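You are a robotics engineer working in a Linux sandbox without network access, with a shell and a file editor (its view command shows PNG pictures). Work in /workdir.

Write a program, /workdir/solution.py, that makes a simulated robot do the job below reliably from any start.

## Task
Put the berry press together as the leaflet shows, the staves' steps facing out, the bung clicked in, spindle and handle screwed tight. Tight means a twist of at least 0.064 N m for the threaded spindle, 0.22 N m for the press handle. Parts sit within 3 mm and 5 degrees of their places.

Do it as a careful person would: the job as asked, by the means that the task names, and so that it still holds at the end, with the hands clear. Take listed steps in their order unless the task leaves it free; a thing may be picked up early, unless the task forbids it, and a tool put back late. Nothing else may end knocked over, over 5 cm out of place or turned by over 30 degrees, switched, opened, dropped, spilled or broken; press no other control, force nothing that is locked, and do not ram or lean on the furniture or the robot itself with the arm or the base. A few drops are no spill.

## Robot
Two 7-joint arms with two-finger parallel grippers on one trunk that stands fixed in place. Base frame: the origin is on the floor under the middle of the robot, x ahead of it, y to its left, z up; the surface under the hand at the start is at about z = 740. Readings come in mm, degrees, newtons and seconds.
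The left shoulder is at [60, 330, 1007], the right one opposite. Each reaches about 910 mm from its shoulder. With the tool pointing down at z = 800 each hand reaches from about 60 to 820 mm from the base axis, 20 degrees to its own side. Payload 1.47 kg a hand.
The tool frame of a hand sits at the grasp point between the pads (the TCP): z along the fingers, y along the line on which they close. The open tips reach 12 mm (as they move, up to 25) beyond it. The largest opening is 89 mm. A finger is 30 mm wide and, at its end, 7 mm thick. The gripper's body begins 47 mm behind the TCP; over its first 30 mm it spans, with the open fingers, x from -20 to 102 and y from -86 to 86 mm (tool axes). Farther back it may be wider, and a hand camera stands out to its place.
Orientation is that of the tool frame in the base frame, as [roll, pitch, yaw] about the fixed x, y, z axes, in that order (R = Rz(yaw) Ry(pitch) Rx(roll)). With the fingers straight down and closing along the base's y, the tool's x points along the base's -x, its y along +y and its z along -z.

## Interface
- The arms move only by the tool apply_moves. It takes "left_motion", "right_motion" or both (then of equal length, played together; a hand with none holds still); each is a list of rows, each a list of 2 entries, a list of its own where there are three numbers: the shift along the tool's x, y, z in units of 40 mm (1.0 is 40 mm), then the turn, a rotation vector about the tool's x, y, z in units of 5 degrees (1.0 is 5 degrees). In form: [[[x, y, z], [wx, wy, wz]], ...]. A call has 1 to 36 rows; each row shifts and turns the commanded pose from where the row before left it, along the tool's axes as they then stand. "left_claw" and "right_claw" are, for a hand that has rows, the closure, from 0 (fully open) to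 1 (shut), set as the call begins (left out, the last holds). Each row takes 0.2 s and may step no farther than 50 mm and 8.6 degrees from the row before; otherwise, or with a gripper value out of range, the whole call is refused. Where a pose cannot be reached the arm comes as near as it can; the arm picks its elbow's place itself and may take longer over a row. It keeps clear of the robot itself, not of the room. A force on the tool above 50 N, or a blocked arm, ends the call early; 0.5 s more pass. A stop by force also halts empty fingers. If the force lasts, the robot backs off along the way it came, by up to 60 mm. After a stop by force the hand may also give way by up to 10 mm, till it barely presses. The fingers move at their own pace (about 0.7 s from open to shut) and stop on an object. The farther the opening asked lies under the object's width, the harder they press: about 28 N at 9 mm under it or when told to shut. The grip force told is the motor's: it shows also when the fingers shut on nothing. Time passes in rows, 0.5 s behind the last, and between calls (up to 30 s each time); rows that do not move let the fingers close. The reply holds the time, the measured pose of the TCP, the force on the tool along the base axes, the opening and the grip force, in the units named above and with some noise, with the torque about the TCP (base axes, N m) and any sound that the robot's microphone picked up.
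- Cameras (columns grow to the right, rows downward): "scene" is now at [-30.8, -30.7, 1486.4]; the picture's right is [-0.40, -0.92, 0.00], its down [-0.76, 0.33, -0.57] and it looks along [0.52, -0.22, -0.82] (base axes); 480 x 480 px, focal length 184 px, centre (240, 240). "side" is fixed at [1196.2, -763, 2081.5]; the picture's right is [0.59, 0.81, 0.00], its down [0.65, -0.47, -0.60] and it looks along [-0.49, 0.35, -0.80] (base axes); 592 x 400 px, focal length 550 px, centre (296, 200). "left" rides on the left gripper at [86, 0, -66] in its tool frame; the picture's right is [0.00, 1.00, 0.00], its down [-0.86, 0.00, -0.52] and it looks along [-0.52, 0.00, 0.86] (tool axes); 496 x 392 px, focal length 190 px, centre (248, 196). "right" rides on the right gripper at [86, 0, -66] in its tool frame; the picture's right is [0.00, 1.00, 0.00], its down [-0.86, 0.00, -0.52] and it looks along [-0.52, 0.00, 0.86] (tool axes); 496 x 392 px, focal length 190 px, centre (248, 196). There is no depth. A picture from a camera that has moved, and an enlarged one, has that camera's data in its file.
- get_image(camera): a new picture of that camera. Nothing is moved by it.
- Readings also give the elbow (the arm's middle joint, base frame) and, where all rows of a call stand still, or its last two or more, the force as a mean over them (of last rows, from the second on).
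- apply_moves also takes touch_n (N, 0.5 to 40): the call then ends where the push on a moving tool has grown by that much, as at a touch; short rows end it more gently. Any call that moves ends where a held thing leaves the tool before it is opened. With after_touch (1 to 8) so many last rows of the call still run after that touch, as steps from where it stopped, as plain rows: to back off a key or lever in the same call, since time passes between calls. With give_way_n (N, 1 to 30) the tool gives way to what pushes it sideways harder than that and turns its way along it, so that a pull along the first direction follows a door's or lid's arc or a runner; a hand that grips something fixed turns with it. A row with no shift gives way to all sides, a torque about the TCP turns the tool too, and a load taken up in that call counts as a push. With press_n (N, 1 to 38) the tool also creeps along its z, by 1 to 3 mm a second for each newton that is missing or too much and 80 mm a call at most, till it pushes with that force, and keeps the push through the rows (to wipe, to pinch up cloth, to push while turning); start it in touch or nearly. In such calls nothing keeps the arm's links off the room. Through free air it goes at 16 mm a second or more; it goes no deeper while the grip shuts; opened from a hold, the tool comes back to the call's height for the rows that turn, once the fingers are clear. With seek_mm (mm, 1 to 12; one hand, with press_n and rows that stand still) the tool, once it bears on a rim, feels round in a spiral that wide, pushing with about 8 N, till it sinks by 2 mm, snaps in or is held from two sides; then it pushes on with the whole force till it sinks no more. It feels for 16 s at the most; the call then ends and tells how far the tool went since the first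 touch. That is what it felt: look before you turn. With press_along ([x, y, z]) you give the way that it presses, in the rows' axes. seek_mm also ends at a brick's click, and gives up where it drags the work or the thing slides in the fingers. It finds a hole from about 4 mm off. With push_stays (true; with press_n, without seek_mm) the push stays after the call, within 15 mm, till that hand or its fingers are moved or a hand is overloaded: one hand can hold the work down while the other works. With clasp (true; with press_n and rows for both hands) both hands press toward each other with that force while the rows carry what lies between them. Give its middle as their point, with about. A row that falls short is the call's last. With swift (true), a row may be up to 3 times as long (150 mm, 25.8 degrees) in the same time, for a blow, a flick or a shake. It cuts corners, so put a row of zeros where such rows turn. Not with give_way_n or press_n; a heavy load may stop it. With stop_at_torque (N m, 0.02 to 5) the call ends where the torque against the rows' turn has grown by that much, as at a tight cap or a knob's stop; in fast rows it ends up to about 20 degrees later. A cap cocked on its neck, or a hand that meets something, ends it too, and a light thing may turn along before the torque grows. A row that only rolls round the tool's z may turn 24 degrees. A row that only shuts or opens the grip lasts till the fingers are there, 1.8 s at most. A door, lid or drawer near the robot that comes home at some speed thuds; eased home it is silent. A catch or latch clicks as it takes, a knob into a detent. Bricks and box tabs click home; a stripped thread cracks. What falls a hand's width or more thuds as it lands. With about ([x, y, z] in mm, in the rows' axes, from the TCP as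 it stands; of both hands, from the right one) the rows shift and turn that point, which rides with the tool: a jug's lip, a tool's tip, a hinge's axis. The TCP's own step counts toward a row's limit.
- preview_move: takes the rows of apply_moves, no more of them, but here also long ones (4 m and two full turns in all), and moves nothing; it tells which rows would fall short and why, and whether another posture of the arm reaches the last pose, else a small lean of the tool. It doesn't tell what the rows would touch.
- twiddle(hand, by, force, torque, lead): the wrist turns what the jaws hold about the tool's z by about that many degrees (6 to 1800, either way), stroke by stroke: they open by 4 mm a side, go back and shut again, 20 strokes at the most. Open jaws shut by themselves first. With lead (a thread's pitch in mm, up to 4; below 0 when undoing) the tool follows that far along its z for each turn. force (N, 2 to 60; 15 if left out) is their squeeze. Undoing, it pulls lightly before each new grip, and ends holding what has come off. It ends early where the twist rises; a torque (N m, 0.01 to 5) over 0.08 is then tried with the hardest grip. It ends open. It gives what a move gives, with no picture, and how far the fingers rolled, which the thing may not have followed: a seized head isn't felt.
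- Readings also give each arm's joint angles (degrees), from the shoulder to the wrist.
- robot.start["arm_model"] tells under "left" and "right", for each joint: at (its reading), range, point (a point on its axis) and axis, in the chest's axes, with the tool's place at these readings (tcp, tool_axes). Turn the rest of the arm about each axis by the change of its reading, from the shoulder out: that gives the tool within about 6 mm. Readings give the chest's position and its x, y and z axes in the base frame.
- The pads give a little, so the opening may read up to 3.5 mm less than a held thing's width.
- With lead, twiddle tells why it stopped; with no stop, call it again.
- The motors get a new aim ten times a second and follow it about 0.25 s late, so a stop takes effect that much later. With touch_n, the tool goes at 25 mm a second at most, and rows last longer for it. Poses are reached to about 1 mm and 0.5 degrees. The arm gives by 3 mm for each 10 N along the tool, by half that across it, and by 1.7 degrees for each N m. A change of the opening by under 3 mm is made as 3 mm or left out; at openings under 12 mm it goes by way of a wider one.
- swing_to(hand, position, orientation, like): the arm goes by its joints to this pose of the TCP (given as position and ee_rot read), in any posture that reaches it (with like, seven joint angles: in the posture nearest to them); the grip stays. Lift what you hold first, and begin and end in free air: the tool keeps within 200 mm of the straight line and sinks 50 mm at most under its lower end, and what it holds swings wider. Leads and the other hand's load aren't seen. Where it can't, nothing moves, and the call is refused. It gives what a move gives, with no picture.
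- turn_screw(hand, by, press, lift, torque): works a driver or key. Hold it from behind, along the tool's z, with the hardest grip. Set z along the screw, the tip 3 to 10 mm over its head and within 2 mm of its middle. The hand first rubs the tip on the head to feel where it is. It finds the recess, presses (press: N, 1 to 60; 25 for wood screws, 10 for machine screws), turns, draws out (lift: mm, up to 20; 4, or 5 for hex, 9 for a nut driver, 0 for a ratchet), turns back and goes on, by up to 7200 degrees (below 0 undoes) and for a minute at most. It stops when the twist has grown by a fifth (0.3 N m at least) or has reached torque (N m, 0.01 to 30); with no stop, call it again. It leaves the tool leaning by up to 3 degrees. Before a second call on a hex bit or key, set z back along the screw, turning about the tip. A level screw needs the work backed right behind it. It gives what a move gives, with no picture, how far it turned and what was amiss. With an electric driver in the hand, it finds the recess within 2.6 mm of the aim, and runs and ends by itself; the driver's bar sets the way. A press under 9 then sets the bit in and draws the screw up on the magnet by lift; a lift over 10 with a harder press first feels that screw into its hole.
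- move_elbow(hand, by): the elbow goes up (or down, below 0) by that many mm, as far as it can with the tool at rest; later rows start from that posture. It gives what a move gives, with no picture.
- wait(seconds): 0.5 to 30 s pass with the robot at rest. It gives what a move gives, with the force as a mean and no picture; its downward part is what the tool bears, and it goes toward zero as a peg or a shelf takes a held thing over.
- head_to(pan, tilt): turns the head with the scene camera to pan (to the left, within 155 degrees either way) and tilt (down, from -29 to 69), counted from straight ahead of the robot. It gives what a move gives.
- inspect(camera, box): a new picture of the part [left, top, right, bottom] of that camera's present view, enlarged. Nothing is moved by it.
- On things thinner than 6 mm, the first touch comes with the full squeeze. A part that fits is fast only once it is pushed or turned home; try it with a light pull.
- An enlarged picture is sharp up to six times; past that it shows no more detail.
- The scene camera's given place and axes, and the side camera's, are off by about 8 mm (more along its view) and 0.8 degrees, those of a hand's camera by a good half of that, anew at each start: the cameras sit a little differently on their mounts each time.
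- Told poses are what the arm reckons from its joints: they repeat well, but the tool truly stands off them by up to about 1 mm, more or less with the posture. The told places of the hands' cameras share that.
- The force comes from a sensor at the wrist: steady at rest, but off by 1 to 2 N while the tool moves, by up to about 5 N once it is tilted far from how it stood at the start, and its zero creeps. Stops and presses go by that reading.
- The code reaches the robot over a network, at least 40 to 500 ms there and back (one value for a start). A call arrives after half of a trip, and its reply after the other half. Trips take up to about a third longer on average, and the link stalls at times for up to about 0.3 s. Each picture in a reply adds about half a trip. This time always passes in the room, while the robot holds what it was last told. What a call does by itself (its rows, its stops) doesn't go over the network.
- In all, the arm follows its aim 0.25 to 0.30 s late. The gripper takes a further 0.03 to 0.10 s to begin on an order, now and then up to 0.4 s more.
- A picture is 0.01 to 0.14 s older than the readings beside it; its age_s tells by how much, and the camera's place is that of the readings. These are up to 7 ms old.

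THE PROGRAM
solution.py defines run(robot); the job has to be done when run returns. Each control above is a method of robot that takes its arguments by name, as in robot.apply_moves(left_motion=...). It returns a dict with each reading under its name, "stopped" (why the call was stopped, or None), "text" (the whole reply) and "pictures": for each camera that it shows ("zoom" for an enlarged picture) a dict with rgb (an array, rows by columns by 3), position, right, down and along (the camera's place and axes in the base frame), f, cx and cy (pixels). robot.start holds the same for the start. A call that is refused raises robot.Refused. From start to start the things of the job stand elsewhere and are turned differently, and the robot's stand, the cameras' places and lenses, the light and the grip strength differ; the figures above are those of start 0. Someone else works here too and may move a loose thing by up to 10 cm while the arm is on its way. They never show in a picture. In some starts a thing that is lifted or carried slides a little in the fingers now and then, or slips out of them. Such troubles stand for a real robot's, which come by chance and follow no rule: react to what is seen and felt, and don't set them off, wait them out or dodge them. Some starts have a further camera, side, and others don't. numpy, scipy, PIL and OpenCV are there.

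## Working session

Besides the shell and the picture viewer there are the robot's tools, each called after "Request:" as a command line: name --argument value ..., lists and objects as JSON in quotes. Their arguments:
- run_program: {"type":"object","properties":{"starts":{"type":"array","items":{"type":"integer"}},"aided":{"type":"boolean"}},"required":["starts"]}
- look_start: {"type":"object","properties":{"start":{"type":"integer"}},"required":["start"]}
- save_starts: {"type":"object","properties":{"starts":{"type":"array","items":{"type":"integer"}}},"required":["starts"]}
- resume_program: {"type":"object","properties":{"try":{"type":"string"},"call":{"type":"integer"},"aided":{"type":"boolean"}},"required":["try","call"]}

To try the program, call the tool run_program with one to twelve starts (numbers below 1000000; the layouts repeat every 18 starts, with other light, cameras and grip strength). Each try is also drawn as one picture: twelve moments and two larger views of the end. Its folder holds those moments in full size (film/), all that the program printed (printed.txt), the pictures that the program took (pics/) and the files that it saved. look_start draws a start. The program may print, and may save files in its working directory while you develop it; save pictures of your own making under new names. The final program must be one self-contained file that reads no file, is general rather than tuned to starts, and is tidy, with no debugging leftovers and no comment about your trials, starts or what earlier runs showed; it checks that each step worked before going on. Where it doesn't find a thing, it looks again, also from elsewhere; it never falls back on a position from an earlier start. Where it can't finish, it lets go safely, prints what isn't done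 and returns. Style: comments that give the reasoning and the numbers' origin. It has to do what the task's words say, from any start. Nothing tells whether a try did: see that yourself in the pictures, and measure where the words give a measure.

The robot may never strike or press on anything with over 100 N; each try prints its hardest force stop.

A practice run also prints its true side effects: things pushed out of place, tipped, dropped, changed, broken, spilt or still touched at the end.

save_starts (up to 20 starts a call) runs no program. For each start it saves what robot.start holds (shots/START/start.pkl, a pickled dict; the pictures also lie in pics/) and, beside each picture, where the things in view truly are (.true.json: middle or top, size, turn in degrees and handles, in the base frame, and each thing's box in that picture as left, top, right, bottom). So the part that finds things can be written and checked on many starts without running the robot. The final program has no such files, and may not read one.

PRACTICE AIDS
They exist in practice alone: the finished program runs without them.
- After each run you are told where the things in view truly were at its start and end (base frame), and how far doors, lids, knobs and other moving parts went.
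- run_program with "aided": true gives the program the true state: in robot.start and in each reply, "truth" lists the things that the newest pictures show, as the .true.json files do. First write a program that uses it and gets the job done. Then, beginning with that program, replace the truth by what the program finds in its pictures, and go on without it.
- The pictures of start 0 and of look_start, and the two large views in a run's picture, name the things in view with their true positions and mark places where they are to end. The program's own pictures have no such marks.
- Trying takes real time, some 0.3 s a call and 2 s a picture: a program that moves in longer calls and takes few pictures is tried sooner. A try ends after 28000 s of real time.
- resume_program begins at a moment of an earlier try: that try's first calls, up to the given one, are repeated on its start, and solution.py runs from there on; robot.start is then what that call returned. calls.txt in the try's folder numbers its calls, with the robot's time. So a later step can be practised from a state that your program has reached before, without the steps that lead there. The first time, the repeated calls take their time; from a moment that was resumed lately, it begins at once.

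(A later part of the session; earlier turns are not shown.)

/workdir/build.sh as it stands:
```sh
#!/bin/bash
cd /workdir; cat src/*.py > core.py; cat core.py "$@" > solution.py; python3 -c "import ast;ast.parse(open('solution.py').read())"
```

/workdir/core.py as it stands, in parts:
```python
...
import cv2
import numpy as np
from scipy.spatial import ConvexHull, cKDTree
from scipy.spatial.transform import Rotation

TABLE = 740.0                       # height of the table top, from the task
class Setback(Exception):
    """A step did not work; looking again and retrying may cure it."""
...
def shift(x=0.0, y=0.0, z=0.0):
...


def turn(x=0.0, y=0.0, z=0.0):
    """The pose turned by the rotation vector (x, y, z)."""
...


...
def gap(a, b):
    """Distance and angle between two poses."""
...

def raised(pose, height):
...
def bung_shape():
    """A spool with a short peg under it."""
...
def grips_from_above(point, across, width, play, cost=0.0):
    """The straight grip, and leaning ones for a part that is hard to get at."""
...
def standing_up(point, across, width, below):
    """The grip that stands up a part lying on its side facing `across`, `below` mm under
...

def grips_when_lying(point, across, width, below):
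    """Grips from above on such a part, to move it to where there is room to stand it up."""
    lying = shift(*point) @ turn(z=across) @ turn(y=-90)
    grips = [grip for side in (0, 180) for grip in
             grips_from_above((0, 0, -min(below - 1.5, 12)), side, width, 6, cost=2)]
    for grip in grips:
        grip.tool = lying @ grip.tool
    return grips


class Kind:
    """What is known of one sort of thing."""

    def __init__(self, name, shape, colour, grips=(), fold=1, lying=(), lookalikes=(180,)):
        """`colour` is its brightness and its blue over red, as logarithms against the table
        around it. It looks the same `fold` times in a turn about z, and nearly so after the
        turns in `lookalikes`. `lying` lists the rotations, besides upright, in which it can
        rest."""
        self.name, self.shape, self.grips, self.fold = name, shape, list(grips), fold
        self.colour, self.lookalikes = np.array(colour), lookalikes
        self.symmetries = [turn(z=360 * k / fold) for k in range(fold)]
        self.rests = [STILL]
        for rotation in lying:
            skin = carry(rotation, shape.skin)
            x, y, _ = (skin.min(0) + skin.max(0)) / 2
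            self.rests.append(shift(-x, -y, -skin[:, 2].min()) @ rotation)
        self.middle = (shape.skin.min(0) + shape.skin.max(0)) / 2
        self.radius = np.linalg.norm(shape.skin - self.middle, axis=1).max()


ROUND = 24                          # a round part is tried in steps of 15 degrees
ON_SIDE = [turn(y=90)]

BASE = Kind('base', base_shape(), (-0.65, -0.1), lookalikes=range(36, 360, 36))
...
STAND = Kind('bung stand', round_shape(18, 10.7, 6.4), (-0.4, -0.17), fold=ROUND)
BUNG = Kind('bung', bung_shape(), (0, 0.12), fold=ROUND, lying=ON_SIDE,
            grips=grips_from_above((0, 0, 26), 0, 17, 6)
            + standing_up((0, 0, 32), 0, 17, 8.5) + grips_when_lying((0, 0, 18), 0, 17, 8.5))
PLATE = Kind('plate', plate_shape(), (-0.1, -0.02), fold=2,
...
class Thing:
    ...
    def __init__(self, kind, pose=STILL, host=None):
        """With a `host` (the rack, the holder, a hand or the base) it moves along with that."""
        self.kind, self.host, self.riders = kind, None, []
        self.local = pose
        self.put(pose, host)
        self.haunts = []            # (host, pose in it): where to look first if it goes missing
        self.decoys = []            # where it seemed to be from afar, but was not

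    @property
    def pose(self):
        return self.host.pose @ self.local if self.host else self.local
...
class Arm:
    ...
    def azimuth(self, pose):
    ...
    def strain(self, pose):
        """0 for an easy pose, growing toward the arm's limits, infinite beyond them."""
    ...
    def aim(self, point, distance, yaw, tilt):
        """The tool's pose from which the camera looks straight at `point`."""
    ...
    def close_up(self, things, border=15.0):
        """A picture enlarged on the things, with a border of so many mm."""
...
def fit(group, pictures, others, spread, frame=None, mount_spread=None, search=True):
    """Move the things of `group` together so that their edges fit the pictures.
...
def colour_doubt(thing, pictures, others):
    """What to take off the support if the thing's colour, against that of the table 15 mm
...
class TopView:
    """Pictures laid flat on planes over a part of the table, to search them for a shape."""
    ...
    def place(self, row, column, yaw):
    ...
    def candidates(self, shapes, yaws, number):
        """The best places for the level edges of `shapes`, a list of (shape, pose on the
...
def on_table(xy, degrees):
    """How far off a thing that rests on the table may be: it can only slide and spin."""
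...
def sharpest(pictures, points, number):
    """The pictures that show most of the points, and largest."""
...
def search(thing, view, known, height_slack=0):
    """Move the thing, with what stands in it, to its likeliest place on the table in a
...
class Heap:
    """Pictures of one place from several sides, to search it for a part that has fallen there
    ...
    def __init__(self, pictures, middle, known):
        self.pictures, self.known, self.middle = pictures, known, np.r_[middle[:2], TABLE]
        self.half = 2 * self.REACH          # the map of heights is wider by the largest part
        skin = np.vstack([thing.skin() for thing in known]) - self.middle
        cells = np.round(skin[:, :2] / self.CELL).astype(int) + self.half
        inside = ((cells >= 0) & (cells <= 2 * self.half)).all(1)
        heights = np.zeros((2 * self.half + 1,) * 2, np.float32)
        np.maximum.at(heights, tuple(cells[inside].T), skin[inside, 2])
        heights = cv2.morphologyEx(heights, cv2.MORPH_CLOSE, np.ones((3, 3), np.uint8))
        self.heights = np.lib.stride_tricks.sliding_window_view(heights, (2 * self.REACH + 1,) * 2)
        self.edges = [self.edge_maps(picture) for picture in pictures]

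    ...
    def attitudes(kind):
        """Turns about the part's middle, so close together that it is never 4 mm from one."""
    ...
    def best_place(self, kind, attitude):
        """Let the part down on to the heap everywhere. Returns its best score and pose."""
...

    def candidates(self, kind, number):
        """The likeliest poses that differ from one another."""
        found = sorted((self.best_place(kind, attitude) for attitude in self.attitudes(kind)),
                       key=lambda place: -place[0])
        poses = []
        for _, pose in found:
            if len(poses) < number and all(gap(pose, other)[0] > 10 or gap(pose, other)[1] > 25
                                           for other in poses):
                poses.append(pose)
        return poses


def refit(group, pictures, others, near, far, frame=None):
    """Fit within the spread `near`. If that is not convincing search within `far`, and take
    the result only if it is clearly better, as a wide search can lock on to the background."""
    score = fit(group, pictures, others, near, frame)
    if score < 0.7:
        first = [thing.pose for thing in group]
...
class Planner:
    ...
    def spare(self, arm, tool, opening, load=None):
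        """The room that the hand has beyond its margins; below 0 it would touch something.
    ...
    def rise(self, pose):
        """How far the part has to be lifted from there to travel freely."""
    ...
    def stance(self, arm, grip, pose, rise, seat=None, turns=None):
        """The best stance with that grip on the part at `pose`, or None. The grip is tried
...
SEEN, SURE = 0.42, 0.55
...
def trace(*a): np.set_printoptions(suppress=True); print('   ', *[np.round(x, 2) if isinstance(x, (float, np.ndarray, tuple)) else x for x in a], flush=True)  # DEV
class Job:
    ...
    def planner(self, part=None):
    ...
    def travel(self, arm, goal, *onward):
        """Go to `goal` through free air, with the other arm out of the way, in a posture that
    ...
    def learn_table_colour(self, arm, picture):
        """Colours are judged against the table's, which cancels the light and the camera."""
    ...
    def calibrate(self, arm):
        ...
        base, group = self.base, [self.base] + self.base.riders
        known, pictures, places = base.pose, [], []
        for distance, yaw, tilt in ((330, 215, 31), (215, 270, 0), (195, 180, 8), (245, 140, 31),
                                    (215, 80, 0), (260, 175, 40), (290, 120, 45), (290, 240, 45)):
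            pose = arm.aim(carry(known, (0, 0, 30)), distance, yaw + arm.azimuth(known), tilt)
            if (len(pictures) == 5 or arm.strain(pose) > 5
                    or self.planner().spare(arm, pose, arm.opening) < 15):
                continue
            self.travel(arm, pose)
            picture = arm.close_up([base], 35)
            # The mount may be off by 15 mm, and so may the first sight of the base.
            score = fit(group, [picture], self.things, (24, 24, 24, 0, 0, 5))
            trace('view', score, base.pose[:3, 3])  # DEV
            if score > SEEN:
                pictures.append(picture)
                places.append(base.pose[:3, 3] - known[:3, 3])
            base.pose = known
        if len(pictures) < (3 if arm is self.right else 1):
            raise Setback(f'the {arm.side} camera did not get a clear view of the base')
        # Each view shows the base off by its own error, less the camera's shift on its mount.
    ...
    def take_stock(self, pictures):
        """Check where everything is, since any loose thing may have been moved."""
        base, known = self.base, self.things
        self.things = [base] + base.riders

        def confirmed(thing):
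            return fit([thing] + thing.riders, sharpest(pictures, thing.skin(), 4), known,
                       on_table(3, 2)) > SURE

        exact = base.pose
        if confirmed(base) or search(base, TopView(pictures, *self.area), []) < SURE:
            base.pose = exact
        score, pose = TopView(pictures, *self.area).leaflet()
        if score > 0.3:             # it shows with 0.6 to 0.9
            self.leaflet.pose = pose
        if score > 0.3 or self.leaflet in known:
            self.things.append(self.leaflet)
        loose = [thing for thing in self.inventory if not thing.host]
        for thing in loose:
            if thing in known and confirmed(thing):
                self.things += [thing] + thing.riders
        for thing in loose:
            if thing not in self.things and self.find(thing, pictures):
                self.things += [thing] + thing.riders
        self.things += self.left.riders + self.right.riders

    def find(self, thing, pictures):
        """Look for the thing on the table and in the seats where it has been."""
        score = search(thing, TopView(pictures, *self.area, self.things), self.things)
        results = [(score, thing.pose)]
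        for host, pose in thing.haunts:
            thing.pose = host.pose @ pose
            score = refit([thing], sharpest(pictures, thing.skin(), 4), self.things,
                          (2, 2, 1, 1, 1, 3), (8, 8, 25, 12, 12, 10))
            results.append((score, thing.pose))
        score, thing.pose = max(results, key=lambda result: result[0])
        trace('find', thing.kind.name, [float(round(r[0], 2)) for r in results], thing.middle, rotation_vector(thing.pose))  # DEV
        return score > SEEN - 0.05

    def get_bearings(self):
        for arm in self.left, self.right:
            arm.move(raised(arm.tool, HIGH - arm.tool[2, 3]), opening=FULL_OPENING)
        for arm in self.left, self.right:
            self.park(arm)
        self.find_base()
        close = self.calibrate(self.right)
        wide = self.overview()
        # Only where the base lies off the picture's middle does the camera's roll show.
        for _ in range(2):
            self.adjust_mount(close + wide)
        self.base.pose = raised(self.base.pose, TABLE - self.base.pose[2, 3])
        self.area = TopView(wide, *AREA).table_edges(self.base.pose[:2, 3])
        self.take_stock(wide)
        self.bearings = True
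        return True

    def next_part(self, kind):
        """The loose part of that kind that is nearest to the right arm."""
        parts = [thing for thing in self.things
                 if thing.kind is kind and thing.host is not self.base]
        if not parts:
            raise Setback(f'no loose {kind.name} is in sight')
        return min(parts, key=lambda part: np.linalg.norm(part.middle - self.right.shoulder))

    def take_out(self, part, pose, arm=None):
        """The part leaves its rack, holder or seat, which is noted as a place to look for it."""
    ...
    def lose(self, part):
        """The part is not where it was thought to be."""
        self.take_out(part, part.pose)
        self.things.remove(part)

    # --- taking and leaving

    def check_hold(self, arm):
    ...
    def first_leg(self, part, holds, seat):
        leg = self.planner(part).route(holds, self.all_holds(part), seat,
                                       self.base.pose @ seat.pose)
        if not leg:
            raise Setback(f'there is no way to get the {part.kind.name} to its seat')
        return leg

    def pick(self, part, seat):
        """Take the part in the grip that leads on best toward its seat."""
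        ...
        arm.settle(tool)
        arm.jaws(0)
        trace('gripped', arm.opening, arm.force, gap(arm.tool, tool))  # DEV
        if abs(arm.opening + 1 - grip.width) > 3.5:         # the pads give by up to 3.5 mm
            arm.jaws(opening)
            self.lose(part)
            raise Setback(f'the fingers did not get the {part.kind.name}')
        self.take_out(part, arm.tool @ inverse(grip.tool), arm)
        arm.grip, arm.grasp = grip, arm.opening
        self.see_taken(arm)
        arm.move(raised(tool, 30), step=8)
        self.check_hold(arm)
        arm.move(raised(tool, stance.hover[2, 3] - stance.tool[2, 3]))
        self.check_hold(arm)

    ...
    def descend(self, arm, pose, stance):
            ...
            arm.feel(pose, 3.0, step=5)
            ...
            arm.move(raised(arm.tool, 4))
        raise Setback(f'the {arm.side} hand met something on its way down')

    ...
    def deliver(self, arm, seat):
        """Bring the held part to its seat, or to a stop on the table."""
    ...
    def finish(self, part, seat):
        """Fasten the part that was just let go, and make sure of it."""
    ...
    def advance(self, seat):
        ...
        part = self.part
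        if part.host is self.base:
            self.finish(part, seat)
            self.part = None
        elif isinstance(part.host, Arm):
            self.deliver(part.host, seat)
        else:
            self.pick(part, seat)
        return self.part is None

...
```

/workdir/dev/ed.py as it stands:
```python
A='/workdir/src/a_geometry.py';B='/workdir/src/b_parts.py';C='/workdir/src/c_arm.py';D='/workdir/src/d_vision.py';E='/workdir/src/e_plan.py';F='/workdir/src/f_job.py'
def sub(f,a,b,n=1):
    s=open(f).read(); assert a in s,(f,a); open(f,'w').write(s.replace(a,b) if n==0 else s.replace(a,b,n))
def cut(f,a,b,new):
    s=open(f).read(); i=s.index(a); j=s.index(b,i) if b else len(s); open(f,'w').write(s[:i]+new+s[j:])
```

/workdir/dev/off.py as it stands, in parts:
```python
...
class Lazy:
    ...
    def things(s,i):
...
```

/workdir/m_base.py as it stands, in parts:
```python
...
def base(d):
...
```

View /tmp/v.png

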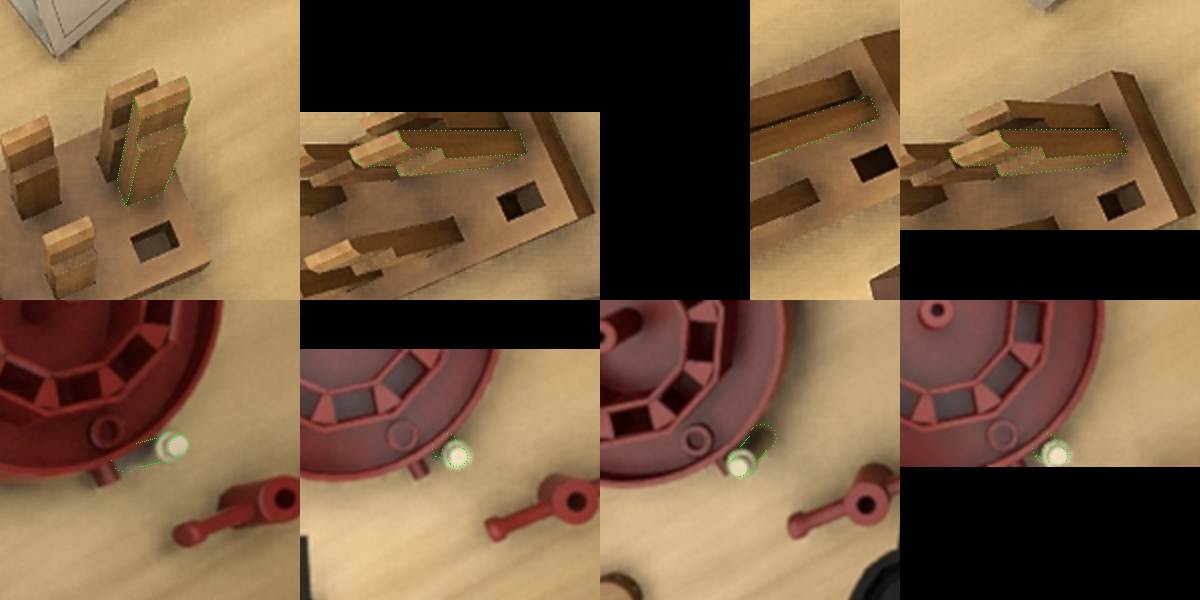

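```bash
cd /workdir/dev && python3 - <<'E'
from ed import *
sub(B,'''        self.decoys = []            # where it seemed to be from afar, but was not
''','''        self.decoys = []            # where it seemed to be from afar, but was not
        self.lost_at = None         # where it went missing, until a hand has it again
        self.snags = 0              # how often no way was found to take it
''')
sub(B,'''BUNG = Kind('bung', bung_shape(), (0, 0.12), fold=ROUND, lying=ON_SIDE,
            grips=grips_from_above((0, 0, 26), 0, 17, 6)
            + standing_up((0, 0, 32), 0, 17, 8.5) + grips_when_lying((0, 0, 18), 0, 17, 8.5))''',
'''BUNG = Kind('bung', bung_shape(), (0, 0.12), fold=ROUND, lying=ON_SIDE + [OVER],
            grips=grips_from_above((0, 0, 26), 0, 17, 6)
            + standing_up((0, 0, 32), 0, 17, 8.5) + grips_when_lying((0, 0, 18), 0, 17, 8.5)
            + turned(OVER, standing_up((0, 0, -8), 0, 17, 8.5)))''')
sub(B,'''ON_SIDE = [turn(y=90)]
''','''ON_SIDE, OVER = [turn(y=90)], turn(y=180)
''')
cut(B,"def grips_when_lying","class Kind",'''def turned(frame, grips):
    """The grips, which were given in `frame`, in the part's own frame."""
    for grip in grips:
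        grip.tool = frame @ grip.tool
    return grips


def grips_when_lying(point, across, width, below):
    """Grips from above on such a part, to move it to where there is room to stand it up."""
    return turned(shift(*point) @ turn(z=across) @ turn(y=-90), [
        grip for side in (0, 180) for grip in
        grips_from_above((0, 0, -min(below - 1.5, 12)), side, width, 6, cost=2)])


''')
sub(D,'''    def candidates(self, kind, number):
        """The likeliest poses that differ from one another."""
        found = sorted((self.best_place(kind, attitude) for attitude in self.attitudes(kind)),
                       key=lambda place: -place[0])
        poses = []
        for _, pose in found:
            if len(poses) < number and all(gap(pose, other)[0] > 10 or gap(pose, other)[1] > 25
                                           for other in poses):
                poses.append(pose)
        return poses
''','''    def candidates(self, kind, number):
        """The likeliest poses that differ from one another."""
        found = sorted((self.best_place(kind, attitude) for attitude in self.attitudes(kind)),
                       key=lambda place: -place[0])
        poses = []
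        for _, pose in found:
            if len(poses) < number and all(gap(pose, other)[0] > 10 or gap(pose, other)[1] > 25
                                           for other in poses):
                poses.append(pose)
        return poses

    def clearance(self, thing):
        """How far the thing hangs over the heap; below 0, how far it would have to rise."""
        skin = thing.skin() - self.middle
        cells = (np.round(skin[:, :2] / self.CELL).astype(int) + self.half).clip(0, 2 * self.half)
        return (skin[:, 2] - self.ground[tuple(cells.T)]).min()
''')
sub(D,'''        heights = cv2.morphologyEx(heights, cv2.MORPH_CLOSE, np.ones((3, 3), np.uint8))
        self.heights = np.lib.stride_tricks.sliding_window_view(heights, (2 * self.REACH + 1,) * 2)
''','''        self.ground = cv2.morphologyEx(heights, cv2.MORPH_CLOSE, np.ones((3, 3), np.uint8))
        self.heights = sliding_window_view(self.ground, (2 * self.REACH + 1,) * 2)
''')
sub(A,'''import numpy as np
''','''import numpy as np
from numpy.lib.stride_tricks import sliding_window_view
''')
cut(F,"        loose = [thing for thing in self.inventory if not thing.host]","    def get_bearings",'''        loose = [thing for thing in self.inventory if not thing.host]
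        doubtful = {}
        for thing in loose:
            score = confirm(thing) if thing in known else 0
            if score > SURE:
                self.things += [thing] + thing.riders
            else:
                doubtful[thing] = score, thing.pose
        self.things += self.left.riders + self.right.riders
        for thing, where_it_was in doubtful.items():
            results = [where_it_was, self.find_on_table(thing, pictures)]
            if thing.lost_at is not None and results[1][0] < SURE + 0.1:
                results += self.find_fallen(thing)
            score, thing.pose = max(results, key=lambda result: result[0])
            trace('find', thing.kind.name, [float(round(r[0], 2)) for r in results], thing.middle, thing.pose[:3, 2], thing.pose[:3, 0])  # DEV
            if score > SEEN - 0.05:
                self.things += [thing] + thing.riders

    def find_on_table(self, thing, pictures):
        return search(thing, TopView(pictures, *self.area, self.things), self.things), thing.pose

    def find_fallen(self, part):
        """Look closely around where the part went missing. Returns (support, pose) for the
        bare table, for the seats where it has been, and for any other way of lying there."""
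        pictures = self.look_around(part)
        if len(pictures) < 2:
            return []
        results, heap = [self.find_on_table(part, pictures)], Heap(pictures, part.lost_at, self.things)

        def judge(pose, spread, handicap):
            part.pose = pose
            score = fit([part], pictures, self.things, spread)
            if not any(np.linalg.norm(part.middle - decoy) < 8 for decoy in part.decoys):
                return [(score - colour_doubt(part, pictures, self.things) - handicap, part.pose)]
            return []

        for host, pose in part.haunts:
            for height in (0, 8, 16):   # it may have stuck on its way in
                results += judge(raised(host.pose @ pose, height), (3, 3, 4, 4, 4, 4), 0.02)
        # With all six freedoms chance fits get better too, hence the handicap.
        fallen = sum((judge(pose, (4, 4, 4, 6, 6, 6), 0.05) for pose in heap.candidates(part.kind, 30)), [])
        for score, part.pose in sorted(fallen, key=lambda result: -result[0])[:3]:
            clearance = heap.clearance(part)
            trace('fallen', score, part.middle, part.pose[:3, 2], clearance)  # DEV
            results.append((score, raised(part.pose, -clearance * (abs(clearance) < 3))))
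        return results

    def look_around(self, part):
        """Close pictures, from up to five sides, of where the part went missing."""
        point = np.r_[part.lost_at[:2], TABLE + 50]
        arm = min((arm for arm in (self.right, self.left) if arm.calibrated),
                  key=lambda arm: np.linalg.norm(point - arm.shoulder))
        part.pose, pictures = shift(*point - part.kind.middle), []
        for yaw, tilt in ((90, 0), (180, 31), (180, 0), (180, 60), (270, 0), (240, 60), (120, 60)):
            poses = [arm.aim(point, distance, yaw + arm.azimuth(part.pose), tilt)
                     for distance in (320, 390, 460)]
            poses = [pose for pose in poses if arm.strain(pose) < 5
                     and self.planner().spare(arm, pose, arm.opening) > 15]
            if poses and len(pictures) < 5:
                self.travel(arm, poses[0])
                pictures.append(arm.close_up([part], 80))
        return pictures

''')
sub(F,'''        def confirmed(thing):
            return fit([thing] + thing.riders, sharpest(pictures, thing.skin(), 4), known,
                       on_table(3, 2)) > SURE

        exact = base.pose
        if confirmed(base) or search''','''        def confirm(thing):
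            return fit([thing] + thing.riders, sharpest(pictures, thing.skin(), 4), known,
                       on_table(3, 2))

        exact = base.pose
        if confirm(base) > SURE or search''')
sub(F,'''        self.take_out(part, part.pose)
        self.things.remove(part)
''','''        self.take_out(part, part.pose)
        self.things.remove(part)
        if part.lost_at is None:
            part.lost_at = part.middle
''')
sub(F,'''        arm.grip, arm.grasp = grip, arm.opening
''','''        arm.grip, arm.grasp = grip, arm.opening
        part.lost_at, part.decoys = None, []
''')
sub(F,'''        """The loose part of that kind that is nearest to the right arm."""''','''        """The loose part of that kind that is nearest to the right arm. One that is hemmed
        in waits for its neighbours to go."""''')
sub(F,'''        return min(parts, key=lambda part: np.linalg.norm(part.middle - self.right.shoulder))''',
'''        return min(parts, key=lambda part: (part.snags,
                                            np.linalg.norm(part.middle - self.right.shoulder)))''')
sub(F,'''        if not leg:
            raise Setback(f'there is no way''','''        if not leg:
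            if not isinstance(part.host, Arm):
                part.snags, self.part = part.snags + 1, None
            raise Setback(f'there is no way''')
sub(F,'''        raise Setback(f'the {arm.side} hand met something on its way down')''','''        if not stance.seat:
            arm.failures.append(stance.tool)
        raise Setback(f'the {arm.side} hand met something on its way down')''')
sub(F,'''            self.travel(arm, pose)
            picture = arm.close_up([base], 35)''','''            self.travel(arm, pose)
            if arm.table_colour is None:
                self.learn_table_colour(arm, arm.picture())
            picture = arm.close_up([base], 35)''')
sub(F,'''            self.finish(part, seat)
            self.part = None
''','''            self.finish(part, seat)
            self.part, self.left.failures, self.right.failures = None, [], []
            return True
''')
sub(F,'''        elif isinstance(part.host, Arm):
            self.deliver(part.host, seat)
        else:
            self.pick(part, seat)
        return self.part is None''','''        if isinstance(part.host, Arm):
            self.deliver(part.host, seat)
        else:
            self.pick(part, seat)
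        return False''')
E
cd .. && ./build.sh && sed -n '/def take_stock/,/def find_on_table/p' core.py
```

```text
    def take_stock(self, pictures):
        """Check where everything is, since any loose thing may have been moved."""
        base, known = self.base, self.things
        self.things = [base] + base.riders

        def confirm(thing):
            return fit([thing] + thing.riders, sharpest(pictures, thing.skin(), 4), known,
                       on_table(3, 2))

        exact = base.pose
        if confirm(base) > SURE or search(base, TopView(pictures, *self.area), []) < SURE:
            base.pose = exact
        score, pose = TopView(pictures, *self.area).leaflet()
        if score > 0.3:             # it shows with 0.6 to 0.9
            self.leaflet.pose = pose
        if score > 0.3 or self.leaflet in known:
            self.things.append(self.leaflet)
        loose = [thing for thing in self.inventory if not thing.host]
        doubtful = {}
        for thing in loose:
            score = confirm(thing) if thing in known else 0
            if score > SURE:
                self.things += [thing] + thing.riders
            else:
                doubtful[thing] = score, thing.pose
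        self.things += self.left.riders + self.right.riders
        for thing, where_it_was in doubtful.items():
            results = [where_it_was, self.find_on_table(thing, pictures)]
            if thing.lost_at is not None and results[1][0] < SURE + 0.1:
                results += self.find_fallen(thing)
            score, thing.pose = max(results, key=lambda result: result[0])
            trace('find', thing.kind.name, [float(round(r[0], 2)) for r in results], thing.middle, thing.pose[:3, 2], thing.pose[:3, 0])  # DEV
            if score > SEEN - 0.05:
                self.things += [thing] + thing.riders

    def find_on_table(self, thing, pictures):
```

```bash
cd /workdir && ls && wc -l src/* dev/*.py && cat build.sh && cat src/a_geometry.py src/b_parts.py
```

```text
base.pkl
build.sh
core.py
dev
lib0.py
m.png
m2.png
m_base.py
m_base2.py
m_left.py
m_left2.py
m_parts.py
main0.py
meas.py
mont.py
pics
pr.sh
rack.pkl
reach.py
runs
shots
solution.py
src
start0
   186 src/a_geometry.py
   295 src/b_parts.py
   243 src/c_arm.py
   522 src/d_vision.py
   200 src/e_plan.py
   728 src/f_job.py
    16 dev/dims.py
     5 dev/ed.py
    10 dev/main_dev.py
     4 dev/main_survey.py
    55 dev/mock.py
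    47 dev/off.py
    22 dev/rec.py
    12 dev/t_cal.py
    20 dev/t_cal2.py
    13 dev/t_dbg.py
    23 dev/t_det.py
    10 dev/t_det2.py
    17 dev/t_heap.py
    26 dev/t_held.py
    13 dev/t_held2.py
    25 dev/t_kin.py
    19 dev/t_map.py
    23 dev/t_plan.py
     8 dev/t_v.py
    29 dev/x_kin.py
    34 dev/x_seek.py
  2605 total
#!/bin/bash
cd /workdir; cat src/*.py > core.py; cat core.py "$@" > solution.py; python3 -c "import ast;ast.parse(open('solution.py').read())"
"""Put the berry press together.

Every part has a small CAD-like model. The hand cameras find the parts by matching the
models' edges, a planner picks grips that are within reach and clear of the neighbours, and
each part is set in by touch. The right hand assembles. The left hand only passes on what
the right cannot reach, by way of a free spot on the table.

Lengths are in mm, angles in degrees, forces in N. A pose is a 4 x 4 matrix.
"""
import copy
import re
from collections import namedtuple

import cv2
import numpy as np
from numpy.lib.stride_tricks import sliding_window_view
from scipy.spatial import ConvexHull, cKDTree
from scipy.spatial.transform import Rotation

TABLE = 740.0                       # height of the table top, from the task


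class Setback(Exception):
    """A step did not work; looking again and retrying may cure it."""


class Awkward(Setback):
    """The hand cannot do it from this stance; it takes a new plan, but no new look."""


class Impasse(Exception):
    """The job cannot go on."""


# ------------------------------------------------------------------------------ geometry

def shift(x=0.0, y=0.0, z=0.0):
    pose = np.eye(4)
    pose[:3, 3] = x, y, z
    return pose


def turn(x=0.0, y=0.0, z=0.0):
    """The pose turned by the rotation vector (x, y, z)."""
    pose = np.eye(4)
    pose[:3, :3] = Rotation.from_rotvec([x, y, z], degrees=True).as_matrix()
    return pose


def inverse(pose):
    return np.linalg.inv(pose)


def carry(pose, points):
    """Points given in the frame `pose`, expressed in its parent frame."""
    return np.asarray(points, float) @ pose[:3, :3].T + pose[:3, 3]


def rotation_vector(pose):
    return Rotation.from_matrix(pose[:3, :3]).as_rotvec(degrees=True)


def gap(a, b):
    """Distance and angle between two poses."""
    step = inverse(a) @ b
    return np.linalg.norm(step[:3, 3]), np.linalg.norm(rotation_vector(step))


def raised(pose, height):
    return shift(z=height) @ pose


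def box_corners(low, high):
    return np.array([(x, y, z) for x in (low[0], high[0]) for y in (low[1], high[1])
                     for z in (low[2], high[2])], float)


STILL = np.eye(4)
DOWN = turn(y=180)                  # fingers down, camera on the robot's side


def tool_pose(position, yaw, tilt=0.0):
    """Fingers down, turned by `yaw`; a positive `tilt` lifts the camera's side."""
    return shift(*position) @ turn(z=yaw) @ DOWN @ turn(y=tilt)


class Shape:
    """A model: sharp edges and cylinders to be seen, convex solids to hide and to touch."""

    def __init__(self, spacing=3.0):
        self.spacing = spacing
        self.points, self.tangents = np.zeros((0, 3)), np.zeros((0, 3))
        self.cylinders = []         # their outline depends on where the eye is
        self.solids = []            # (corners, planes) of what blocks the view
        self.skin = np.zeros((0, 3))

    def _edge(self, points, tangents, at):
        self.points = np.vstack([self.points, carry(at, points)])
        self.tangents = np.vstack([self.tangents, tangents @ at[:3, :3].T])

    def line(self, start, end, at=STILL):
        start, span = np.array(start, float), np.subtract(end, start)
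        length = np.linalg.norm(span)
        count = max(5, int(length / self.spacing))      # so that short edges have a say too
        along = np.arange(1, count + 1)[:, None] / (count + 1)
        self._edge(start + along * span, np.tile(span / length, (count, 1)), at)

    def ring(self, radius, z, at=STILL):
        angles = np.linspace(0, 2 * np.pi, int(np.clip(2.5 * radius, 20, 72)), endpoint=False)
        c, s = np.cos(angles), np.sin(angles)
        self._edge(np.c_[radius * c, radius * s, z + 0 * c], np.c_[-s, c, 0 * c], at)

    def solid(self, corners, at=STILL, hides=True):
        corners = carry(at, corners)
        hull = ConvexHull(corners)
        if hides:
            self.solids.append((corners, np.unique(hull.equations.round(3), axis=0)))
        # Points on its faces, so close that no part of the gripper slips between them.
        points, pitch = [corners], max(4.0, 0.8 * self.spacing)
        for a, b, c in corners[hull.simplices]:
            count = int(max(np.linalg.norm(v) for v in (b - a, c - a, c - b)) / pitch) + 1
            i, j = np.nonzero(np.add.outer(np.arange(count + 1), np.arange(count + 1)) <= count)
            points.append(a + np.outer(i / count, b - a) + np.outer(j / count, c - a))
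        points = np.vstack([self.skin] + points)
        self.skin = points[np.unique(np.round(points / pitch), axis=0, return_index=True)[1]]

    def box(self, low, high, at=STILL):
        corners = box_corners(low, high)
        self.solid(corners, at)
        for i in range(8):
            for bit in (1, 2, 4):
                if not i & bit:
                    self.line(corners[i], corners[i | bit], at)

    def disc(self, radius, bottom, top, at=STILL, hides=True):
        """A round solid with no edges of its own."""
        angles = np.linspace(0, 2 * np.pi, 24, endpoint=False)
        self.solid([(radius * np.cos(a), radius * np.sin(a), z)
                    for a in angles for z in (bottom, top)], at, hides)

    def wall(self, inner, outer, bottom, top, hides=True):
        """A ring-shaped solid, made of 24 straight pieces."""
        half = inner * np.tan(np.pi / 24)
        for k in range(24):
            self.solid(box_corners((inner, -half, bottom), (outer, half, top)),
                       turn(z=15 * k), hides)

    def cylinder(self, radius, bottom, top, at=STILL, rims=True):
        self.disc(radius, bottom, top, at)
        self.cylinders.append((*carry(at, [(0, 0, bottom), (0, 0, top)]), radius))
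        if rims:
            self.ring(radius, bottom, at)
            self.ring(radius, top, at)

    def edges(self, eye):
        """Edge points and their directions, with the cylinders' outlines as seen from `eye`."""
        points, tangents = [self.points], [self.tangents]
        for start, end, radius in self.cylinders:
            length = np.linalg.norm(end - start)
            axis = (end - start) / length
            toward = eye - start - axis * ((eye - start) @ axis)
            distance = np.linalg.norm(toward)
            if distance < 1.5 * radius:
                continue
            toward, cosine = toward / distance, radius / distance
            aside = np.cross(axis, toward) * np.sqrt(1 - cosine ** 2)
            count = max(2, int(length / self.spacing))
            spine = start + np.arange(1, count + 1)[:, None] / (count + 1) * (end - start)
            for sign in (1, -1):
                points.append(spine + radius * (cosine * toward + sign * aside))
                tangents.append(np.tile(axis, (count, 1)))
        return np.vstack(points), np.vstack(tangents)

    def hides(self, points, eye):
        """For each point, whether one of the solids stands between it and the eye."""
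        hidden = np.zeros(len(points), bool)
        for _, planes in self.solids:
            # The solid is shrunk by 0.3 mm, so that it does not hide its own edges.
            room = -planes[:, 3] - 0.3 - points @ planes[:, :3].T
            rate = (eye - points) @ planes[:, :3].T
            crossing = room / np.where(abs(rate) < 1e-9, 1e-9, rate)
            enters = np.where(rate < 0, crossing, 0).max(1)
            leaves = np.where(rate >= 0, crossing, 1).min(1)
            hidden |= np.maximum(enters, 0) < np.minimum(leaves, 1)
        return hidden


# --------------------------------------------------------------------------------- parts
# Sizes were measured on the parts. Each model's origin is the middle of its underside when
# it stands as in the press.

ALONG_X = turn(y=90)                # lays a cylinder's axis along x


def base_shape():
    """The spout points along x."""
    shape = Shape(spacing=6)
    for k in range(10):
        pocket = turn(z=18 + 36 * k)
        for side in (-12.3, 12.3):
            shape.line((48, side, 40), (62, side, 40), pocket)
        for radius, half, z in ((65.3, 20, 42), (63, 12, 42), (46, 12, 41.3), (42.8, 12, 41.3)):
            shape.line((radius, -half, z), (radius, half, z), pocket)
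        shape.solid(box_corners((42.8, -14, 20), (65.3, 14, 40)), pocket)
    shape.cylinder(9, 20, 50, rims=False)
    shape.ring(9, 50)
    shape.ring(4, 50)
    shape.ring(98.65, 30.1)
    shape.ring(94.5, 30.7)
    shape.ring(9.3, 24, shift(83))
    shape.ring(6.2, 24, shift(83))
    shape.cylinder(5.7, 98, 113, shift(z=9) @ ALONG_X, rims=False)
    shape.ring(5.7, 113, shift(z=9) @ ALONG_X)
    shape.disc(98.6, 0, 20)
    shape.wall(94.5, 98.6, 20, 30.7, hides=False)
    shape.wall(63, 68, 38, 42, hides=False)
    return shape


def round_shape(radius, height, hole=None):
    shape = Shape()
    shape.cylinder(radius, 0, height)
    if hole:
        shape.ring(hole, height)
        shape.ring(hole, 0)
    return shape


def bung_shape():
    """A spool with a short peg under it."""
    shape = Shape(spacing=1.5)
    shape.cylinder(5.75, 0, 4.6, rims=False)
    shape.cylinder(8.55, 4.6, 8.5, rims=False)
    shape.cylinder(7.05, 12, 29, rims=False)
    shape.cylinder(8.55, 32.5, 36, rims=False)
    shape.disc(7, 8, 33)
    for radius, z in ((5.75, 0), (8.55, 4.6), (8.2, 36.4)):
        shape.ring(radius, z)
    return shape


def plate_shape():
    shape = round_shape(40.6, 15.5)
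    shape.box((-35, -15.35, 15.5), (35, 15.35, 34))
    shape.ring(10.5, 34)
    return shape


def spindle_shape():
    shape = Shape()
    shape.cylinder(5.9, 8, 110, rims=False)
    shape.disc(4, 0, 113)
    shape.ring(4.8, 113)
    return shape


def stave_shape():
    """The step is on the +x side."""
    shape = Shape(spacing=4)
    outline = [(-7.4, 0), (7.4, 0), (7.4, 79.5), (1.45, 79.5), (1.45, 100.7), (-2, 104.6),
               (-7.4, 104.6)]
    for (x0, z0), (x1, z1) in zip(outline, outline[1:] + outline[:1]):
        shape.line((x0, -11.9, z0), (x0, 11.9, z0))
        for y in (-11.9, 11.9):
            shape.line((x0, y, z0), (x1, y, z1))
    shape.solid(box_corners((-7.4, -11.9, 0), (7.4, 11.9, 79.5)))
    shape.solid([(x, y, z) for x, z in outline[3:] + [(-7.4, 78), (1.45, 78)]
                 for y in (-11.9, 11.9)])
    return shape


def hoop_shape():
    shape = Shape()
    for radius in (58, 60.7):
        shape.ring(radius, 0)
        shape.ring(radius, 16.9)
    shape.wall(58.1, 60.5, 0, 16.9)
    for side in (0, 180):
        shape.box((60.7, -7.5, 1.6), (88.3, 7.5, 15.5), turn(z=side))
    return shape


def block_shape():
    shape = Shape()
    shape.box((-33.8, -14.85, 0), (33.8, 14.85, 33.8))
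    shape.ring(7.3, 33.8)
    shape.ring(7.3, 0)
    return shape


def handle_shape():
    """A threaded hub with two arms along x."""
    shape = round_shape(13.7, 26, 6.2)
    for side in (0, 180):
        arm = turn(z=side) @ shift(z=15.8) @ ALONG_X
        shape.cylinder(5.3, 14, 41, arm, rims=False)
        shape.cylinder(7.75, 45.5, 52, arm, rims=False)
        shape.disc(5.3, 41, 54.5, arm)
        shape.line((54.5, -4, 15.8), (54.5, 4, 15.8), turn(z=side))
    return shape


def rack_shape():
    shape = Shape(spacing=6)
    shape.box((-48, -135, 0), (48, 135, 27.8))
    return shape


def leaflet_shape():
    """A board that leans back along x from its lower edge, on a foot plate. It is taken a
    little larger than it is (424 mm wide), since it is located less well than the parts."""
    shape = Shape(spacing=10)
    shape.solid([(x + depth, y, z) for x, z in ((0, 0), (149, 272)) for depth in (-4, 4)
                 for y in (-220, 220)])
    shape.solid(box_corners((0, -212, 0), (190, 212, 2)))
    return shape


def tip_length(opening):
    """How far the fingertips reach beyond the TCP: the jaws swing on links."""
    return np.interp(opening, (0, 18, 31, 45, 62, 88.8), (24.7, 25.3, 25, 23.6, 21, 12.5))


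PAD = 16.0                          # half the width of a finger
PAD_MIDDLE = 17.0                   # beyond the TCP: about where a part is pinched


class Grip:
    """A way to hold a part: `tool` is the tool's pose in the part's frame."""

    def __init__(self, point, across, width, play, tilt=0.0, corner=0.0, cost=0.0):
        """The fingertips' edge, at `corner` from its middle, lies on `point`. With `across`
        0 the jaws close along the part's y. `play` is the room on each side when letting go."""
        self.tool = tool_pose(point, across, tilt) @ shift(-corner, 0, -tip_length(width))
        self.width, self.cost = width, cost
        self.wide = min(width + 18, 88)
        self.loose = min(width + 2 * play, 88)


def grips_from_above(point, across, width, play, cost=0.0):
    """The straight grip, and leaning ones for a part that is hard to get at."""
    grips = [Grip(point, across, width, play, cost=cost)]
    for tilt in (15, -15, 30, -30):
        # The lower corner of the pad goes no deeper than the straight grip's edge.
        corner = carry(shift(*point) @ turn(z=across), (np.sign(tilt) * 9, 0, 0))
        grips.append(Grip(corner, across, width, play, tilt, -np.sign(tilt) * PAD,
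                          cost + abs(tilt) / 5))
    return grips


def standing_up(point, across, width, below):
    """The grip that stands up a part lying on its side facing `across`, `below` mm under
    `point`. It leans by 55 degrees, as far as the wrist clears the table; after a quarter turn
    the part is upright and the tool leans 35 degrees the other way."""
    corner = carry(shift(*point) @ turn(z=across), (min(below - 1.5, 12), 0, 0))
    return [Grip(corner, across, width, 8, -35, -PAD, cost=2)]


def turned(frame, grips):
    """The grips, which were given in `frame`, in the part's own frame."""
    for grip in grips:
        grip.tool = frame @ grip.tool
    return grips


def grips_when_lying(point, across, width, below):
    """Grips from above on such a part, to move it to where there is room to stand it up."""
    return turned(shift(*point) @ turn(z=across) @ turn(y=-90), [
        grip for side in (0, 180) for grip in
        grips_from_above((0, 0, -min(below - 1.5, 12)), side, width, 6, cost=2)])


class Kind:
    """What is known of one sort of thing."""

    def __init__(self, name, shape, colour, grips=(), fold=1, lying=(), lookalikes=(180,)):
        """`colour` is its brightness and its blue over red, as logarithms against the table
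        around it. It looks the same `fold` times in a turn about z, and nearly so after the
        turns in `lookalikes`. `lying` lists the rotations, besides upright, in which it can
        rest."""
        self.name, self.shape, self.grips, self.fold = name, shape, list(grips), fold
        self.colour, self.lookalikes = np.array(colour), lookalikes
        self.symmetries = [turn(z=360 * k / fold) for k in range(fold)]
        self.rests = [STILL]
        for rotation in lying:
            skin = carry(rotation, shape.skin)
            x, y, _ = (skin.min(0) + skin.max(0)) / 2
            self.rests.append(shift(-x, -y, -skin[:, 2].min()) @ rotation)
        self.middle = (shape.skin.min(0) + shape.skin.max(0)) / 2
        self.radius = np.linalg.norm(shape.skin - self.middle, axis=1).max()


ROUND = 24                          # a round part is tried in steps of 15 degrees
ON_SIDE, OVER = [turn(y=90)], turn(y=180)

BASE = Kind('base', base_shape(), (-0.65, -0.1), lookalikes=range(36, 360, 36))
RACK = Kind('rack', rack_shape(), (-0.45, -0.17))
LEAFLET = Kind('leaflet', leaflet_shape(), (0, 0.35))
HOLDER = Kind('spindle holder', round_shape(26.2, 30.7, 6.5), (-0.33, -0.16), fold=ROUND)
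STAND = Kind('bung stand', round_shape(18, 10.7, 6.4), (-0.4, -0.17), fold=ROUND)
BUNG = Kind('bung', bung_shape(), (0, 0.12), fold=ROUND, lying=ON_SIDE + [OVER],
            grips=grips_from_above((0, 0, 26), 0, 17, 6)
            + standing_up((0, 0, 32), 0, 17, 8.5) + grips_when_lying((0, 0, 18), 0, 17, 8.5)
            + turned(OVER, standing_up((0, 0, -8), 0, 17, 8.5)))
PLATE = Kind('plate', plate_shape(), (-0.1, -0.02), fold=2,
             grips=grips_from_above((0, 0, 19), 0, 31, 5))
SPINDLE = Kind('spindle', spindle_shape(), (-0.4, 0.3), fold=ROUND, lying=ON_SIDE,
               grips=grips_from_above((0, 0, 88), 0, 11.5, 5)
               + standing_up((0, 0, 95), 0, 11.5, 5.9)
               + grips_when_lying((0, 0, 60), 0, 11.5, 5.9))
STAVE = Kind('stave', stave_shape(), (-0.35, -0.17),
             lying=[turn(y=90), turn(y=-90), turn(x=90), turn(x=-90)],
             grips=[grip for side in (0, 180) for grip in
                    grips_from_above((-3, 0, 88), side + 90, 9, 4.5)
                    + [Grip((-3, y, 88), side + 90, 9, 4.5, cost=0.5) for y in (-3, 3)]
                    + standing_up((-3, 0, 94), side + 90, 9, 11.9)
                    + standing_up((0, 0, 90), side, 23.8, 7.4)
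                    + grips_when_lying((0, 0, 50), side + 90, 14.8, 11.9)
                    + grips_when_lying((0, 0, 50), side, 23.8, 7.4)])
# The hoop goes on by a lug. Its wall serves to bring it nearer when no lug is in reach.
HOOP = Kind('hoop', hoop_shape(), (-1.15, 0.07), fold=2,
            grips=grips_from_above((78, 0, 2), 0, 15.5, 6)
            + grips_from_above((78, 0, 2), 180, 15.5, 6, cost=1)
            + [Grip(carry(turn(z=angle), (58.3, 0, 2)), angle + side, 4.5, 8, cost=3)
               for angle in (45, 67, 90, 113, 135) for side in (90, 270)])
# The spindle's tip meets the palm unless the lower block is held by its top 6.5 mm.
BLOCK = Kind('block', block_shape(), (-0.7, -0.19), fold=2,
             lying=[turn(x=90), turn(y=90)],
             grips=grips_from_above((0, 0, 15), 0, 30, 4)
             + grips_from_above((0, 0, 27.3), 0, 30, 4, cost=2)
             + grips_from_above((0, 0, 15), 90, 67.6, 5, cost=6)
             + [grip for side in (0, 180) for grip in
                standing_up((0, 0, 24), side + 90, 67.6, 14.85)
                + standing_up((0, 0, 24), side, 30, 33.8)
                + grips_when_lying((0, 0, 17), side + 90, 67.6, 14.85)
                + grips_when_lying((0, 0, 17), side, 30, 33.8)])
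WASHER = Kind('washer', round_shape(20.6, 11.2, 6.7), (-0.27, 0.23), fold=ROUND,
              grips=grips_from_above((0, 0, 2), 0, 41, 5))
HANDLE = Kind('handle', handle_shape(), (-0.66, -0.38), fold=2,
              grips=grips_from_above((0, 0, 6), 0, 28, 5))

RACK_SLOTS = [shift(x, 54 * k, 6) for x in (25, -25) for k in range(-2, 3)]
HOLDER_SLOT = shift(z=4.8)


class Thing:
    """One thing on the table, in a hand or in the press."""

    def __init__(self, kind, pose=STILL, host=None):
        """With a `host` (the rack, the holder, a hand or the base) it moves along with that."""
        self.kind, self.host, self.riders = kind, None, []
        self.local = pose
        self.put(pose, host)
        self.haunts = []            # (host, pose in it): where to look first if it goes missing
        self.decoys = []            # where it seemed to be from afar, but was not
        self.lost_at = None         # where it went missing, until a hand has it again
        self.snags = 0              # how often no way was found to take it

    @property
    def pose(self):
        return self.host.pose @ self.local if self.host else self.local

    @pose.setter
    def pose(self, pose):
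        self.local = inverse(self.host.pose) @ pose if self.host else pose

    def put(self, pose, host=None):
        if self.host:
            self.host.riders.remove(self)
        self.host = host
        if host:
            host.riders.append(self)
        self.pose = pose

    @property
    def middle(self):
        return carry(self.pose, self.kind.middle)

    def skin(self):
        return carry(self.pose, self.kind.shape.skin)
```

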